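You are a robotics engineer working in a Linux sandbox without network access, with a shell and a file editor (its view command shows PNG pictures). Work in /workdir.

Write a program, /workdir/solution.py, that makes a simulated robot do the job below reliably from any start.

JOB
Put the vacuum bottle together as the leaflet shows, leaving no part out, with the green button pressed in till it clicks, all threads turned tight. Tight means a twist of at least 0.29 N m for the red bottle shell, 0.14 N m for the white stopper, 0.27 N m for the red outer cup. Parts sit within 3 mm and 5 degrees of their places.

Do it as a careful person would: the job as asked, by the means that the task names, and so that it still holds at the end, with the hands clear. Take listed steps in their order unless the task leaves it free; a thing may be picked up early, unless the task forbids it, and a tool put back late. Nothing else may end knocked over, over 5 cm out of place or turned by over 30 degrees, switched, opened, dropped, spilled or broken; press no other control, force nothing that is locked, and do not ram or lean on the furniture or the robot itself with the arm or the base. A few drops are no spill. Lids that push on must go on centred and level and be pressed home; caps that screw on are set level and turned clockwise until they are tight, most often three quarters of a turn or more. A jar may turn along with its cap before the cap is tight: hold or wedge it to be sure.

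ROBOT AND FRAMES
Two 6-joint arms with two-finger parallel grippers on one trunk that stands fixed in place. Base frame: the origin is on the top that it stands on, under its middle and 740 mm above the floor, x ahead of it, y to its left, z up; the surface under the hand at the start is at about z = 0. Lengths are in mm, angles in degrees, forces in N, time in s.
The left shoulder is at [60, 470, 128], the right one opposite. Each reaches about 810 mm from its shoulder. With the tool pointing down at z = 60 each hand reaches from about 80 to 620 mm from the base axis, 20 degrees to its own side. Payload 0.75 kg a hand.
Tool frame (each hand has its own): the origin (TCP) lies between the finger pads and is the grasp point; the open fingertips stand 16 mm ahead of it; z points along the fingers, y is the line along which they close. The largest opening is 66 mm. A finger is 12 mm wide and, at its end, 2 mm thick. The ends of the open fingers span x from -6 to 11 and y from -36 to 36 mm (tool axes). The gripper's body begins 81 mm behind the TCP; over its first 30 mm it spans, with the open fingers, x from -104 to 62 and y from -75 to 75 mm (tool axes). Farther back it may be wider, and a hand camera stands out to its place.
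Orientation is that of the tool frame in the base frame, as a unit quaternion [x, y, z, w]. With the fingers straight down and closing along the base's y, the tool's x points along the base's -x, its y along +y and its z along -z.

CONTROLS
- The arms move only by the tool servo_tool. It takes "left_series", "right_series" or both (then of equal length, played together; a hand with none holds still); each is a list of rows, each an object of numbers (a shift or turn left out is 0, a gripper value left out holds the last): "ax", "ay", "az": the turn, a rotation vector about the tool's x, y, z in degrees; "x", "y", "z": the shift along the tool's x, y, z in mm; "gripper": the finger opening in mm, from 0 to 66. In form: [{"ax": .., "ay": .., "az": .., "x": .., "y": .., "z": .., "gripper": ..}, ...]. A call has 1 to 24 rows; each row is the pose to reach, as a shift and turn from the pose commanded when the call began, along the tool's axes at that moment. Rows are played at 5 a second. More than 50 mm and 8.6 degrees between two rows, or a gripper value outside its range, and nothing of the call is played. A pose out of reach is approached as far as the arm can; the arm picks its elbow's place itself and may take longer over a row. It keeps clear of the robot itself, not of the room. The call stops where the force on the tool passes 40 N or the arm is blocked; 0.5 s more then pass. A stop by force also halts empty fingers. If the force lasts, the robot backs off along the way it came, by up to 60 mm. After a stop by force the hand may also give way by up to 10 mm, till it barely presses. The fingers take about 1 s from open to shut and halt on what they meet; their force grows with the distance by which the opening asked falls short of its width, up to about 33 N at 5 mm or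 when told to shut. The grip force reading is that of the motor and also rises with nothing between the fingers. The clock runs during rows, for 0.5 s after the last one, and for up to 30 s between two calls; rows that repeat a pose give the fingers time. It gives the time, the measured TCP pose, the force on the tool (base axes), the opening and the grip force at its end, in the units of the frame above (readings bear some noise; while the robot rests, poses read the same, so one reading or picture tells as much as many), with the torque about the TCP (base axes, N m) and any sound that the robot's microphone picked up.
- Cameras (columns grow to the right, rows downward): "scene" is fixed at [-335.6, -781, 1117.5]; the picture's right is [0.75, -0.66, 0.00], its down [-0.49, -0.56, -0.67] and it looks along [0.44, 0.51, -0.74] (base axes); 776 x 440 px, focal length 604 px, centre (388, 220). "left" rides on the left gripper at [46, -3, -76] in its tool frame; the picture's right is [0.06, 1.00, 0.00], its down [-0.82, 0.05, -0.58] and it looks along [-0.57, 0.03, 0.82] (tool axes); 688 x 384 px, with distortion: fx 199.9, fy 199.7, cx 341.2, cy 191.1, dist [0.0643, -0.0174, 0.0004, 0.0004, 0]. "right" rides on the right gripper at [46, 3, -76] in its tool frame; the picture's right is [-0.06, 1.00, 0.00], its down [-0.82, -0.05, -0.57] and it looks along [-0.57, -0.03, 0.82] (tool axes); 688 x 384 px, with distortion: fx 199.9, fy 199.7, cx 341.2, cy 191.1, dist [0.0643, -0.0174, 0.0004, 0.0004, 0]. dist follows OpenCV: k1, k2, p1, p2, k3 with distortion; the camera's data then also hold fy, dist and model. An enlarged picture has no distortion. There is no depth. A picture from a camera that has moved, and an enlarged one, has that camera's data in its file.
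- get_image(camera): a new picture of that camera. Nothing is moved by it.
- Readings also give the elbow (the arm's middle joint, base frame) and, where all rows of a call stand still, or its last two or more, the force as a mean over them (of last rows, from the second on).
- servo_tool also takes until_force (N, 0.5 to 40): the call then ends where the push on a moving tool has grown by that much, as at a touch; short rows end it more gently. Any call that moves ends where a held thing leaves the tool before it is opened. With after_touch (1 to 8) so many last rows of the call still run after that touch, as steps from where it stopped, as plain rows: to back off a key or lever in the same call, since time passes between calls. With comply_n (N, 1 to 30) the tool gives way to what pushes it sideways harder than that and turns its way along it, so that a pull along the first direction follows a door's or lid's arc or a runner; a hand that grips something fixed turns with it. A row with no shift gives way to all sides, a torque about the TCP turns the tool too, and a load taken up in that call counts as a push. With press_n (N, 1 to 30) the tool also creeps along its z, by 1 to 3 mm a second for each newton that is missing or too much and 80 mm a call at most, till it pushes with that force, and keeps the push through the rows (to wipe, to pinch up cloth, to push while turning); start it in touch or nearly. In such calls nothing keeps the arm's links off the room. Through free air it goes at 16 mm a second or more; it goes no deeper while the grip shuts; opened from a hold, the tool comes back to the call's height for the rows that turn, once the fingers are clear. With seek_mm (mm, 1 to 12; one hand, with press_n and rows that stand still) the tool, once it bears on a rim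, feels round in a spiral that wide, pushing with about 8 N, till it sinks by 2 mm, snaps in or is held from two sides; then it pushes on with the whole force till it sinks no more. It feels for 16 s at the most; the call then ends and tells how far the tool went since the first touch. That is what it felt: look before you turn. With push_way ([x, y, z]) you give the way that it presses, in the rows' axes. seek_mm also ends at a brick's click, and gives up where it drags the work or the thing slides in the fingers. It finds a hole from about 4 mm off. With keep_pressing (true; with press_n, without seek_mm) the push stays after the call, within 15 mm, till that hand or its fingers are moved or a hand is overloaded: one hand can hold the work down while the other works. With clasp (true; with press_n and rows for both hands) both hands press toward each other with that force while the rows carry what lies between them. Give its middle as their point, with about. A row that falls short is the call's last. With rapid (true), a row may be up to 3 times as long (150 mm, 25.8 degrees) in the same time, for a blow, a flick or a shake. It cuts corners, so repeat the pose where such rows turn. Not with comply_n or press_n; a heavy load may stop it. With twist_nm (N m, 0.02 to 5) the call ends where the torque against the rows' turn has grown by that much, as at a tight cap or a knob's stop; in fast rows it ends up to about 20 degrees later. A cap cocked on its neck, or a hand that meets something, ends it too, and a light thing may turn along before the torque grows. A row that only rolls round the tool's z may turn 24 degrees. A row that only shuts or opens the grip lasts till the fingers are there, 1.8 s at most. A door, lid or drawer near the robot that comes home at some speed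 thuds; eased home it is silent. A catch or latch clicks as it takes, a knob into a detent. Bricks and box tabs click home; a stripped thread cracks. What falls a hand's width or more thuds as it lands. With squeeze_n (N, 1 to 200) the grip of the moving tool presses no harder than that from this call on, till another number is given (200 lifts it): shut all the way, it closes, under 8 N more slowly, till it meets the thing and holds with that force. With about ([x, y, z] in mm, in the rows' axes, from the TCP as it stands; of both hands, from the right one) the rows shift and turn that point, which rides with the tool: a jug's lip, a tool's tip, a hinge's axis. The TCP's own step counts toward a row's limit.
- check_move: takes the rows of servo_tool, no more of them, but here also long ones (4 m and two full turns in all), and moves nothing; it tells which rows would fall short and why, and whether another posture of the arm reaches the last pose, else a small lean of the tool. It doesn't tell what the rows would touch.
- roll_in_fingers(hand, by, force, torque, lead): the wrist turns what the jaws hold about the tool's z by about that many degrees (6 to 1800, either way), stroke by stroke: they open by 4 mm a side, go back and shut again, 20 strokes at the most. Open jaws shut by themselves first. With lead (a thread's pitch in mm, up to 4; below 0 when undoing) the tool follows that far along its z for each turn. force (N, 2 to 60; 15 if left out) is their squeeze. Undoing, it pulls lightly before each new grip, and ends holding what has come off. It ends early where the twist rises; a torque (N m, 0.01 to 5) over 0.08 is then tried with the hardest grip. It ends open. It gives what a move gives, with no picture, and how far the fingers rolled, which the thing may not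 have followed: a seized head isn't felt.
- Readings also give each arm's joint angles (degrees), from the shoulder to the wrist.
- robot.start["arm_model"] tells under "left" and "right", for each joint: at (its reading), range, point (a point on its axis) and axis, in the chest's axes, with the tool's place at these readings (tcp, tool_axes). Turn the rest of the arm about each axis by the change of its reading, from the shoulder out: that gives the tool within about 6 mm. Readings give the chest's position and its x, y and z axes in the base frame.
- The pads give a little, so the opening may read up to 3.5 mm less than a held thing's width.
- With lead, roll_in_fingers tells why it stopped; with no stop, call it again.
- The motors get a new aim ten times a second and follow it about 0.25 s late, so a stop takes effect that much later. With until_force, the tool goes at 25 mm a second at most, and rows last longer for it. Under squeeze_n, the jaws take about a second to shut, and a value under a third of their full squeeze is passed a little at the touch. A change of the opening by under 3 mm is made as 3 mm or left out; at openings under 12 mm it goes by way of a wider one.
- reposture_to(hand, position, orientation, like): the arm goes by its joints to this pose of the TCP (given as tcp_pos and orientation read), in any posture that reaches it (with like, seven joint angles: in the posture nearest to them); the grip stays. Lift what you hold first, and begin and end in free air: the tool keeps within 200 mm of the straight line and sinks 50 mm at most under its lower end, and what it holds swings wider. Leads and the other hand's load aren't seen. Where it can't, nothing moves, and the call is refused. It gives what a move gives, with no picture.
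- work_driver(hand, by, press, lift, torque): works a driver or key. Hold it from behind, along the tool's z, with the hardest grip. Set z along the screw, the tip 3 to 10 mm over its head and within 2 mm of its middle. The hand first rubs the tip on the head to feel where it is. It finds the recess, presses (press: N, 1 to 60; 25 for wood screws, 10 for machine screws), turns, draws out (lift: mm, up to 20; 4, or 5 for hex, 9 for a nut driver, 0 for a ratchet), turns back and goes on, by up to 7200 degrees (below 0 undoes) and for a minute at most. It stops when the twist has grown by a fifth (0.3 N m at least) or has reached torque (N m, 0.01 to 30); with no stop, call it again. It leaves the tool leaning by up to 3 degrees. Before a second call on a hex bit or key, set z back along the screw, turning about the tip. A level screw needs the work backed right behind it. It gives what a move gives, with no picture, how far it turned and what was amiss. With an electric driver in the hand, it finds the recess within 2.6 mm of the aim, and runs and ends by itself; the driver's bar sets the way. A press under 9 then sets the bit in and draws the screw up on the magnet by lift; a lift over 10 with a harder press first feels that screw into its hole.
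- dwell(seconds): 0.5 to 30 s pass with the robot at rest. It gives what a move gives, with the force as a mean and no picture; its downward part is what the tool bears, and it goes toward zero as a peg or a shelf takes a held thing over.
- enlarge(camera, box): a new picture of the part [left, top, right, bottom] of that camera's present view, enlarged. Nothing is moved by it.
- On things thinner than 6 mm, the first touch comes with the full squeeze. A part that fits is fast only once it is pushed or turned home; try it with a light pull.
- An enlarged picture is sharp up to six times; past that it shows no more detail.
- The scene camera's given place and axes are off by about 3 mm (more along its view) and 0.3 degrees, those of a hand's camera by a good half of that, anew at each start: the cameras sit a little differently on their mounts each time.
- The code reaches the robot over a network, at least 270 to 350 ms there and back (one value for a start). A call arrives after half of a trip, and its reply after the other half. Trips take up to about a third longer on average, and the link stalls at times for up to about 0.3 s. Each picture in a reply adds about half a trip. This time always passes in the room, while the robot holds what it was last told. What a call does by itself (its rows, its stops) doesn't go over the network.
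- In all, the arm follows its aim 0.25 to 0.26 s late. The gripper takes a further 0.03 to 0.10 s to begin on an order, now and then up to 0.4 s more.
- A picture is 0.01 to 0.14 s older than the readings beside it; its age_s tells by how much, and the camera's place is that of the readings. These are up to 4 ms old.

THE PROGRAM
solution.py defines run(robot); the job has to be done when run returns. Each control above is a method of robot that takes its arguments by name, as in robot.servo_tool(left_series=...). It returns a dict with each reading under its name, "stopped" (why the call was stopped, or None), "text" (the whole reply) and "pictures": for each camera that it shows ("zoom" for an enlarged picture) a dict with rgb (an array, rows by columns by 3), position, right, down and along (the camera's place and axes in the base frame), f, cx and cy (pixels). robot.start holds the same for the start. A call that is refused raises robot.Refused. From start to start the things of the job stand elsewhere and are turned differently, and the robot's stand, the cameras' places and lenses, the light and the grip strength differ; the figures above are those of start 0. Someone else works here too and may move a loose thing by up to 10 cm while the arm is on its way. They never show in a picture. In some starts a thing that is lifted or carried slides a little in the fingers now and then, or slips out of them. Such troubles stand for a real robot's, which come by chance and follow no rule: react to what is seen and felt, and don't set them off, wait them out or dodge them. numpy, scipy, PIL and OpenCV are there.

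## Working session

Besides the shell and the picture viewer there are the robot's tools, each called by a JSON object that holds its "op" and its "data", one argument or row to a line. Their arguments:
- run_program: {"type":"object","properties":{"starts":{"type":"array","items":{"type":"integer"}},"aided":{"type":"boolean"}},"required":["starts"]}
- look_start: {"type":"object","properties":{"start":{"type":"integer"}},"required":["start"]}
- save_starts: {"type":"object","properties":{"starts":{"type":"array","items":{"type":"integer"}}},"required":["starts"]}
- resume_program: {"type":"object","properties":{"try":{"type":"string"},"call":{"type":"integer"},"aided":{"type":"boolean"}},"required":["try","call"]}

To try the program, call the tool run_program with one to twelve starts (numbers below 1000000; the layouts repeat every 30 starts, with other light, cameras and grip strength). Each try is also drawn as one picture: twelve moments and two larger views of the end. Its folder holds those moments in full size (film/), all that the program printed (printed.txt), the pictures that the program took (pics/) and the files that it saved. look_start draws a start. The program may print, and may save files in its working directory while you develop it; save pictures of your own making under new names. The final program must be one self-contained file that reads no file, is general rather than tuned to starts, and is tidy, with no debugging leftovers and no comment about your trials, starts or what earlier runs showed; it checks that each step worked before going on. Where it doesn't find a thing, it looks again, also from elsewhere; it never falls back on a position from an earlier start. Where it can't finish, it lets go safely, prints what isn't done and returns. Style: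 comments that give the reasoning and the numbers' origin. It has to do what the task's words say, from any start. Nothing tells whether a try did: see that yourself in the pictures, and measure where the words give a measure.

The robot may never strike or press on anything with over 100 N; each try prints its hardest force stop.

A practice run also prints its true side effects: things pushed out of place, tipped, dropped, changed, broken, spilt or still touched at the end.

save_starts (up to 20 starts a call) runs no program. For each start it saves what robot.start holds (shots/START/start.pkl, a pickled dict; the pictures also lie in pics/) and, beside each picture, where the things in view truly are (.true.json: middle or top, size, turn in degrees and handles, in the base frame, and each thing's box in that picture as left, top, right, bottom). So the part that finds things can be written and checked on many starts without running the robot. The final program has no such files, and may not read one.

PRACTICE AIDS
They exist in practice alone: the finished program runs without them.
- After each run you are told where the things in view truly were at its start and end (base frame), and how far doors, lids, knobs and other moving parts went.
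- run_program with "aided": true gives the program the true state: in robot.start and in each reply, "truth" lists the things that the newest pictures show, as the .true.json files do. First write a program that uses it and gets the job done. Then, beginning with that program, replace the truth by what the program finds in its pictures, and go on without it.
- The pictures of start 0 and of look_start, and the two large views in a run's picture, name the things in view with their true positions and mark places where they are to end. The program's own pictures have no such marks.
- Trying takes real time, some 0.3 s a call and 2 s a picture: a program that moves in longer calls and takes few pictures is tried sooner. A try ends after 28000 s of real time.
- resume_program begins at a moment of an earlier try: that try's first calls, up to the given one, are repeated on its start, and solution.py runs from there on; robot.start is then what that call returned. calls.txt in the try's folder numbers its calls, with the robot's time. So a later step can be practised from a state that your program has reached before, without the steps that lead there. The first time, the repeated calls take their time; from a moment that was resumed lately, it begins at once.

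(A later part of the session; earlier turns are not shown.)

View /tmp/a.png

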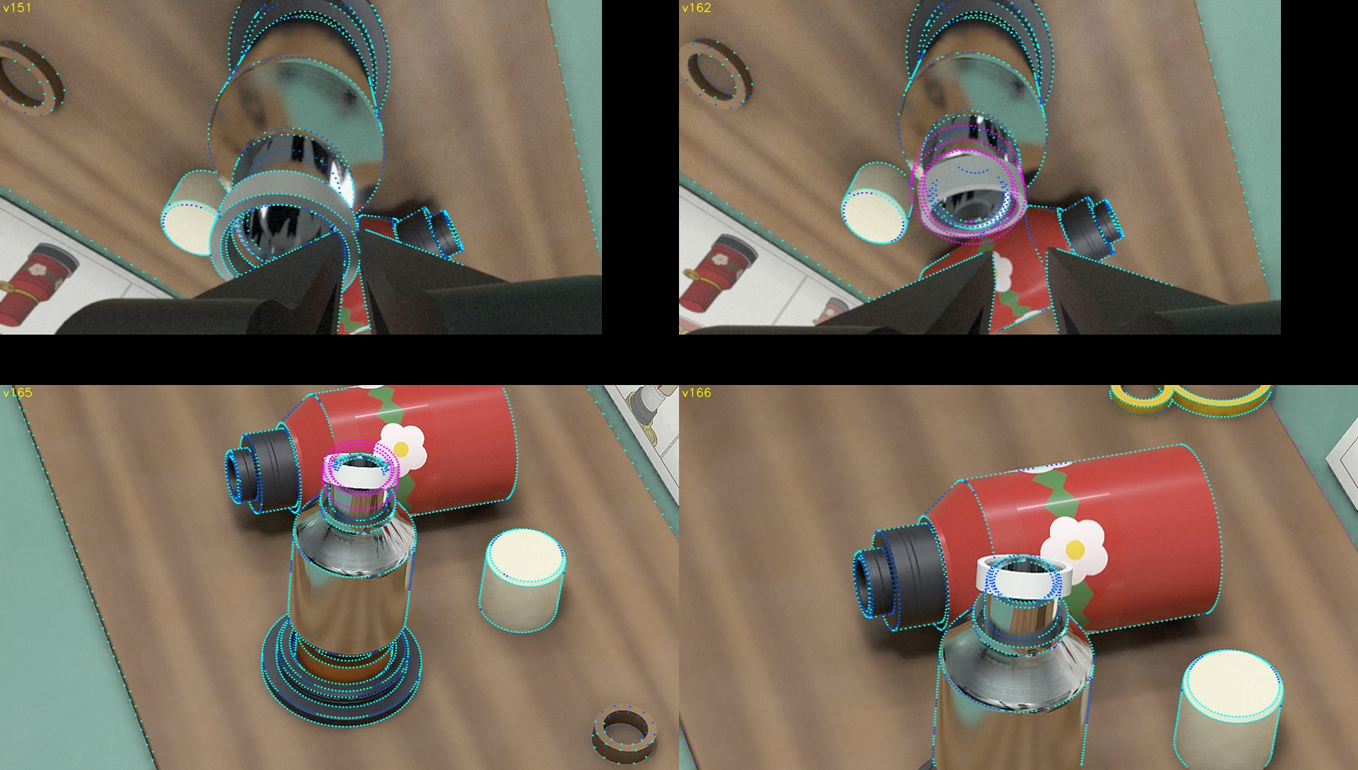

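```bash
cd /workdir && wc -l src/*.py
```

```text
    94 src/10_frames.py
   212 src/20_shapes.py
    96 src/30_arm.py
   216 src/40_view.py
   217 src/50_belief.py
   163 src/60_motion.py
   214 src/65_plan.py
   168 src/68_search.py
   185 src/70_eyes.py
   629 src/80_job.py
  2194 total
```

```bash
cd /workdir && cat src/10_frames.py src/20_shapes.py src/30_arm.py
```

```text
"""Puts the vacuum bottle together in the order of its leaflet.

The arms are soft and their readings are a few degrees off, so nothing is done by readings alone.
The outlines of known shapes are fitted to the pictures, and one Kalman filter turns these fits
into the places of the parts, the cameras and the hands. Lengths are in mm, angles in radians.
"""
import functools
import itertools

import cv2
import numpy as np
from scipy.spatial import ConvexHull

DEG = np.pi / 180
EX, EY, EZ = np.eye(3)


class Setback(Exception):
    """A move did not have its effect; the step is taken up again after a new look."""


# ---------------------------------------------------------------------------------------------
# Frames: a pose is a 4 x 4 matrix, a twist is (shift, rotation vector).

def length(v):
    return np.linalg.norm(v, axis=-1)


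def unit(v):
    return v / np.maximum(length(v), 1e-12)[..., None]


def cross_matrix(v):
    return np.array([[0, -v[2], v[1]], [v[2], 0, -v[0]], [-v[1], v[0], 0]])


def angle_between(a, b):
    return np.arccos(np.clip(unit(a) @ unit(b), -1, 1))


def shift(offset):
    pose = np.eye(4)
    pose[:3, 3] = offset
    return pose


def turn(vector, about=None):
    pose = np.eye(4)
    pose[:3, :3] = cv2.Rodrigues(np.array(vector, float))[0]
    if about is not None:
        pose[:3, 3] = about - pose[:3, :3] @ about
    return pose


def swing(a, b, about=None):
    """The shortest turn that takes direction a to direction b."""
    axis = np.cross(a, b)
    return turn((unit(axis) if length(axis) > 1e-9 else EY) * angle_between(a, b), about)


def inverse(pose):
    result = np.eye(4)
    result[:3, :3] = pose[:3, :3].T
    result[:3, 3] = -pose[:3, 3] @ pose[:3, :3]
    return result


def carry(pose, points):
    return points @ pose[:3, :3].T + pose[:3, 3]


def twisted(pose, twist, point):
    """The pose after a twist about one of its own points; the twist is in the outer axes."""
    return shift(twist[:3]) @ turn(twist[3:], carry(pose, point)) @ pose


def twist_between(a, b, point=np.zeros(3)):
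    """The twist that takes pose a to pose b: the inverse of twisted()."""
    m = b[:3, :3] @ a[:3, :3].T
    sine = np.array([m[2, 1] - m[1, 2], m[0, 2] - m[2, 0], m[1, 0] - m[0, 1]]) / 2
    angle = np.arctan2(length(sine), (np.trace(m) - 1) / 2)
    return np.r_[carry(b, point) - carry(a, point), unit(sine) * angle]


def transfer(rotation, point):
    """Matrix that gives a twist about another point and in other axes."""
    matrix = np.kron(np.eye(2), rotation.T)
    matrix[:3, 3:] = -rotation.T @ cross_matrix(point)
    return matrix


def spread(shifts, turns):
    """Covariance of a pose from standard deviations in mm and degrees."""
    return np.diag(np.r_[np.broadcast_to(shifts, 3), np.broadcast_to(turns, 3) * DEG] ** 2)
# ---------------------------------------------------------------------------------------------
# Shapes. Each solid tells where rays meet it, how far points are from it and where its edges lie.

class Turned:
    """A solid of revolution about z, from its counter-clockwise (radius, height) outline."""

    MARGIN = 70  # distances are tabulated this far around the solid

    def __init__(self, outline, offset=(0, 0, 0)):
        self.outline = np.array(outline, float)
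        self.offset = np.array(offset, float)
        self.sides = np.roll(self.outline, -1, 0) - self.outline
        self.normals = unit(self.sides[:, ::-1] * [1, -1])
        self.real = 2 * self.outline[:, 0] + self.sides[:, 0] > 0  # the axis is no surface
        self.table = None

    def pierce(self, eye, rays):
        """How far each ray goes until it meets the solid: every side is a piece of a cone."""
        eye = eye - self.offset
        start, side = self.outline[self.real], self.sides[self.real]
        rise = np.where(abs(side[:, 1]) < 1e-3, 1e-3, side[:, 1])
        slope = side[:, 0] / rise
        radius, growth = start[:, 0] + slope * (eye[2] - start[:, 1]), slope * rays[:, 2:]
        a = 1 - rays[:, 2:] ** 2 - growth ** 2
        b = (rays[:, :2] @ eye[:2])[:, None] - radius * growth
        square = b * b - a * (eye[:2] @ eye[:2] - radius ** 2)
        way = (np.multiply.outer([1, -1], np.sqrt(np.maximum(square, 0))) - b) / (a + 1e-12)
        share = (eye[2] + way * rays[:, 2:] - start[:, 1]) / rise
        return np.where((square > 0) & (share >= 0) & (share <= 1) & (way > 0), way, np.inf).min((0, 2))

    def distance(self, points):
        if self.table is None:
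            r, z = (self.outline.max(0) + [self.MARGIN, 2 * self.MARGIN]).astype(int)
            grid = np.stack(np.meshgrid(np.arange(2 * r), np.arange(2 * z), indexing='ij'), -1) / 2
            gap = grid[:, :, None] - [0, self.MARGIN] - self.outline[self.real]
            sides = self.sides[self.real]
            share = np.clip((gap * sides).sum(-1) / (sides ** 2).sum(-1), 0, 1)
            self.table = length(gap - share[..., None] * sides).min(-1)
            inside = np.zeros(self.table.shape, np.uint8)
            cv2.fillPoly(inside, [np.int32(np.round(2 * (self.outline[:, ::-1] + [self.MARGIN, 0])))], 1)
            self.table[inside > 0] *= -1
        points = points - self.offset
        cells = np.int32(2 * np.c_[length(points[:, :2]), points[:, 2] + self.MARGIN] + 0.5)
        return self.table[tuple(np.clip(cells, 0, np.array(self.table.shape) - 1).T)]

    def ring(self, radius, height, step):
        angles = np.linspace(0, 2 * np.pi, max(12, int(2 * np.pi * radius / step)), endpoint=False) + height
        outward = np.c_[np.cos(angles), np.sin(angles), 0 * angles]
        return self.offset + radius * outward + height * EZ, outward[:, [1, 0, 2]] * [-1, 1, 0]

    def edges(self, eye, step):
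        """Points and directions on the creases, and on the lines where the sight grazes a side."""
        eye = eye - self.offset
        found = []
        for i, (corner, side, normal) in enumerate(zip(self.outline, self.sides, self.normals)):
            if corner[0] > 0 and normal @ self.normals[i - 1] < np.cos(20 * DEG):
                found.append(self.ring(*corner, step))
            count = int(length(side) / step + 0.5)
            cosine = (normal @ corner - normal[1] * eye[2]) / (normal[0] * length(eye[:2]) + 1e-9)
            if count and normal[0] > 0.05 and abs(cosine) < 1:
                for angle in np.arctan2(eye[1], eye[0]) + np.arccos(cosine) * np.array([1, -1]):
                    plane = np.array([[np.cos(angle), np.sin(angle), 0], EZ])
                    line = corner + np.outer((np.arange(count) + 0.5) / count, side)
                    found.append((self.offset + line @ plane, np.tile(unit(side) @ plane, (count, 1))))
        return found

    def skin(self, step):
        rings = [self.ring(*(corner + share * side), step)[0]
                 for corner, side in zip(self.outline[self.real], self.sides[self.real])
                 for share in np.linspace(0, 1, int(length(side) / step) + 1, endpoint=False)]
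        return np.concatenate(rings)


class Block:
    """The convex hull of some corners; lines are the pairs of corners that show as edges."""

    def __init__(self, corners, lines=()):
        self.corners = np.array(corners, float)
        self.hull = ConvexHull(self.corners)
        self.planes = np.unique(self.hull.equations.round(5), axis=0)
        self.lines = lines

    def pierce(self, eye, rays):
        height, closing = self.planes @ np.r_[eye, 1], rays @ self.planes[:, :3].T + 1e-12
        way = -height / closing
        enter = np.where(closing < 0, way, -np.inf).max(1)
        leave = np.where(closing > 0, way, np.inf).min(1)
        return np.where((enter < leave) & (enter > 0), enter, np.inf)

    def distance(self, points):
        return (points @ self.planes[:, :3].T + self.planes[:, 3]).max(1)

    def line(self, pair, step):
        a, b = self.corners[list(pair)]
        count = int(length(b - a) / step) + 1
        return a + np.outer((np.arange(count) + 0.5) / count, b - a), np.tile(unit(b - a), (count, 1))

    def edges(self, eye, step):
        return [self.line(pair, step) for pair in self.lines]

    def skin(self, step):
        pairs = {tuple(sorted(pair)) for face in self.hull.simplices for pair in itertools.combinations(face, 2)}
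        return np.concatenate([self.corners] + [self.line(pair, step)[0] for pair in sorted(pairs)])


def box(xs, ys, zs, lines=()):
    return Block(list(itertools.product(xs, ys, zs)), lines)


def rod(radius, height, offset=(0, 0, 0)):
    return Turned([(0, 0), (radius, 0), (radius, height), (0, height)], offset)


def tube(inner, outer, height, offset=(0, 0, 0)):
    return Turned([(inner, 0), (outer, 0), (outer, height), (inner, height)], offset)


class Shape:
    """Solids that move as one."""

    def __init__(self, *solids, step=12):
        self.solids = solids
        self.skin = np.concatenate([solid.skin(step) for solid in solids])
        self.middle = (self.skin.min(0) + self.skin.max(0)) / 2
        self.reach = length(self.skin - self.middle).max() + 1

    def pierce(self, eye, rays):
        way = np.full(len(rays), np.inf)
        near = length(np.cross(rays, self.middle - eye)) < self.reach
        if near.any():
            way[near] = np.min([solid.pierce(eye, rays[near]) for solid in self.solids], 0)
        return way

    def distance(self, points):
        gap = length(points - self.middle) - self.reach
        near = gap < Turned.MARGIN
        if near.any():
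            gap[near] = np.min([solid.distance(points[near]) for solid in self.solids], 0)
        return gap

    def normals(self, points):
        return unit(np.array([self.distance(points + 0.8 * a) - self.distance(points - 0.8 * a) for a in np.eye(3)]).T)

    def edges(self, eye, step):
        found = [edge for solid in self.solids for edge in solid.edges(eye, step)]
        return np.concatenate([edge[0] for edge in found]), np.concatenate([edge[1] for edge in found])


class Part(Shape):
    """A part of the bottle. Its frame lies in the middle of its underside, z along its axis."""

    def __init__(self, colour, seat, outline, *more):
        super().__init__(Turned(outline), *more, step=8)
        self.colour = colour
        self.seat = seat  # height of its underside over that of the foot, once in place
        self.radius, self.height = np.max(outline, 0)
        self.centre = EZ * self.height / 2


# The outlines were measured in enlarged pictures of the parts; the order is the leaflet's.
PARTS = {
    'foot': Part('dark', 0, [(0, 0), (48, 0), (48, 8), (39.5, 8), (39.5, 16.8), (37.4, 20), (31.9, 20),
                             (29.9, 16.9), (29.9, 8), (0, 8)]),
    'cushion': Part('orange', 8, [(0, 0), (27, 0), (29, 1.9), (29, 24), (23.6, 24), (20.6, 19.4),
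                                  (20.6, 10), (0, 10)]),
    'liner': Part('mirror', 18, [(0, 0), (18, 0), (20.2, 2), (20.2, 17), (35, 28.3), (35, 96.3), (21.2, 118.4),
                                 (21.2, 123.4), (16.4, 123.4), (16.4, 143.5), (15.2, 145), (14.3, 145),
                                 (13.2, 143), (13.2, 100), (0, 100)]),
    'gasket': Part('white', 141.4, [(18, 0), (21, 0), (21, 11), (18, 11), (16.9, 9.4), (16.9, 1.4)]),
    'shell': Part('red', 8, [(41.1, 0), (43, 0), (43, 114.6), (28.4, 136), (24.9, 136), (24.9, 160), (16.6, 160),
                             (16.6, 171.2), (16, 172), (13.2, 172), (13.2, 157), (22, 157), (22, 138),
                             (39.7, 114), (39.7, 2)]),
    'bumper': Part('dark', 8, [(44.9, 0), (48, 0), (48, 30), (44.9, 30), (44, 27.7), (44, 0.9)]),
    'ring': Part('yellow', 143, [(26.5, 0), (31, 0), (31, 8), (26.5, 8)], tube(11, 17, 6, (44, 0, 1))),
    'strainer': Part('metal', 146, [(0, 0), (11, 0), (11.8, 0.7), (11.8, 34), (16, 34), (16, 43), (9.6, 43),
                                    (9.6, 3), (0, 3)]),
    'stopper': Part('white', 169, [(17.5, 0), (20, 0), (20, 27.3), (18.4, 29), (5.5, 29), (4.3, 26.8),
                                   (4.3, 23), (0, 23), (0, 21), (17.5, 21)]),
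    'button': Part('green', 193, [(0, 0), (2.9, 0), (3.9, 0.8), (3.9, 5), (9, 5), (9, 12.7), (7.5, 14.5),
                                  (0, 14.5)]),
    'inner cup': Part('cream', 168, [(21.5, 0), (24, 0), (24, 41.8), (22, 44), (0, 44), (0, 41), (21.5, 41)]),
    'outer cup': Part('red', 151, [(26.5, 0), (29.5, 0), (29.5, 62.7), (27.6, 65), (0, 65), (0, 62), (26.5, 62)]),
}


def assembly(names):
    """Some parts in their seats as one shape in the foot's frame; its colour is that of the largest."""
    if len(names) == 1:
        return PARTS['foot']
    largest = PARTS['shell' if 'shell' in names else 'liner' if 'liner' in names else 'foot']
    return Part(largest.colour, 0, PARTS['foot'].solids[0].outline,
                *(Turned(PARTS[name].solids[0].outline, EZ * PARTS[name].seat) for name in names if name != 'foot'))


# The work board, with its frame on the table under its middle, and the wooden nests on it.
BOARD_TOP = 8
BOARD_HALF = np.array([185, 450])
BOX_EDGES = [(a, a + bit) for a in range(8) for bit in (1, 2, 4) if not a & bit]
NESTS = Shape(tube(21, 27, 12, (-45, -170, BOARD_TOP)), tube(12.5, 17.5, 12, (85, -100, BOARD_TOP)),
              tube(5, 9, 4, (-65, -385, BOARD_TOP)))
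BOARD = Shape(box((-185, 185), (-450, 450), (0, BOARD_TOP), BOX_EDGES), *NESTS.solids)

# What stands round the board, in its frame: the leaflet on its stand (which is given 80 mm of play
# to either side), the cloth and the wall.
LEAFLET = Shape(Block([(x, y, z) for y in (-290, 290) for x, z in ((194, 0), (285, 268), (300, 268), (395, 0))]))
CLOTH = Shape(Block(list(itertools.product((-175, 45), (-640, -475), (0, 8)))
                    + list(itertools.product((-160, 25), (-630, -530), (60,)))))
WALL = Shape(box((-900, 900), (680, 900), (0, 1200)), step=500)
# The mast rises from the base's origin, leans back to a knee and carries a head.
MAST = Shape(rod(50, 80), box((-185, -135), (-25, 25), (570, 740)), box((-150, -65), (-65, 65), (635, 745)),
             Block([(x + lean, y, z) for x in (-25, 25) for y in (-25, 25) for lean, z in ((10, 50), (-162, 572))]),
             step=100)
# ---------------------------------------------------------------------------------------------
# The arms. Joints: yaw, shoulder, elbow, roll, pitch, spin. The lengths are those of arm_model.

SIDES = ('left', 'right')
SHOULDER = {'left': np.array([60., 470, 128]), 'right': np.array([60., -470, 128])}
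READING_SIGN = {'left': np.array([-1, 1, 1, -1, 1, -1]), 'right': np.ones(6)}
JOINT_AXES = np.array([EZ, EY, EY, EZ, EY, EZ])
LINKS = np.array([[0, 0, 0], [59.55, 0, 300], [0, 0, 300], [0, 0, 0], [0, 0, 0], [0, 0, 199.8]])
# The joints' ranges less a reserve; the pitch also keeps off 0, where roll and spin fall together.
LOWEST = np.array([-150, -100, 19, -165, 14, -168]) * DEG
HIGHEST = np.array([150, 67, 170, 165, 121, 168]) * DEG
FULL_OPENING = 66


def other(side):
    return SIDES[side == 'left']


def chain(side, joints):
    """The frames of the six links, each at its joint, and of the tool."""
    pose, frames = shift(SHOULDER[side]), []
    for axis, angle, link in zip(JOINT_AXES, joints, LINKS):
        frames.append(pose @ turn(axis * angle))
        pose = frames[-1] @ shift(link)
    return frames + [pose]


def tool_pose(side, joints):
    return chain(side, joints)[-1]


def joint_twists(side, joints, point=np.zeros(3)):
    """The tool's twist about a point of the room for each joint."""
    frames = np.array(chain(side, joints)[:6])
    axes = np.einsum('nij,nj->ni', frames[:, :3, :3], JOINT_AXES)
    return np.c_[np.cross(axes, point - frames[:, :3, 3]), axes].T


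def joints_for(side, pose):
    """Joint angles with the elbow up; out of reach they are those of the stretched arm."""
    wrist = carry(pose, -LINKS[5]) - SHOULDER[side]
    upper, fore, kink = length(LINKS[1]), length(LINKS[2]), np.arctan2(LINKS[1, 0], LINKS[1, 2])
    bend = np.arccos(np.clip((wrist @ wrist - upper ** 2 - fore ** 2) / (2 * upper * fore), -1, 1))
    yaw, elbow = np.arctan2(wrist[1], wrist[0]), bend + kink
    shoulder = (np.arctan2(length(wrist[:2]), wrist[2]) - kink
                - np.arctan2(fore * np.sin(bend), upper + fore * np.cos(bend)))
    m = turn(-EY * (shoulder + elbow)) @ turn(-EZ * yaw) @ pose
    return np.array([yaw, shoulder, elbow, np.arctan2(m[1, 2], m[0, 2]), np.arccos(np.clip(m[2, 2], -1, 1)),
                     np.arctan2(m[2, 1], -m[2, 0])])


def leeway(joints):
    """The least angle by which any joint stays inside its range."""
    return min((joints - LOWEST).min(), (HIGHEST - joints).min())


# A finger, with y = 0 at the inside of its tip: a wedge whose inner face flares by 6 degrees. The
# first five corners span the three edges that the hand's camera sees against the background.
FINGER_CORNERS = np.array([(17.83, 22.75, -30), (8.58, 2.62, 16), (8.13, 0, 16), (-0.95, 0, 16), (-19.45, 5.21, -35),
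                           (-0.95, 2.6, 16), (20, 5.2, -35), (-19, 22.7, -30)])
FINGER_ROOT = np.array(list(itertools.product((-28, 28), (6.5, 26), (-43, -56)))
                       + list(itertools.product((-19, 19), (6, 25), (-33, -75))))
FINGERS = {sign: Shape(Block(FINGER_CORNERS * [1, sign, 1], [(0, 1), (2, 3), (3, 4)]),
                       Block(FINGER_ROOT * [1, sign, 1]), step=9) for sign in (1, -1)}
FINGERTIP = np.array([3.6, 0, 16])
PAD = np.array([2.5, 0, 13])  # where the fingers bear on what they hold
# Rail, camera, bracket and motors, in the tool's frame.
PALM = Shape(box((-21, 21), (-77, 77), (-100, -73)), box((20, 62), (-12, 12), (-95, -78)),
             box((-106, -25), (-23, 23), (-137, -90)), box((-38, 38), (-38, 38), (-200, -100)), step=16)
PEDESTAL = Shape(rod(75, 170, (0, 0, -128)), rod(120, 25, (0, 0, -128)), step=100)
UPPER_ARM = Shape(rod(45, 300), rod(62, 90, (35, 0, 250)), step=40)
FOREARM = Shape(rod(28, 300), rod(42, 140, (0, 0, 190)), rod(50, 90), step=30)


def hand_pieces(pose, opening):
    return [(PALM, pose)] + [(FINGERS[sign], pose @ shift(EY * sign * opening / 2)) for sign in (1, -1)]


def arm_pieces(side, joints, opening):
    frames = chain(side, joints)
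    return [(UPPER_ARM, frames[1]), (FOREARM, frames[2])] + hand_pieces(frames[6], opening)


def skin_of(pieces):
    return np.concatenate([carry(pose, shape.skin) for shape, pose in pieces])


def clearance(points, pieces):
    """The least distance from any of the points to any of the pieces."""
    low, high = points.min(0), points.max(0)
    gap = float(Turned.MARGIN)
    for shape, pose in pieces:
        middle = carry(pose, shape.middle)
        if length(middle - np.clip(middle, low, high)) - shape.reach < gap:
            gap = min(gap, shape.distance(carry(inverse(pose), points)).min())
    return gap
```

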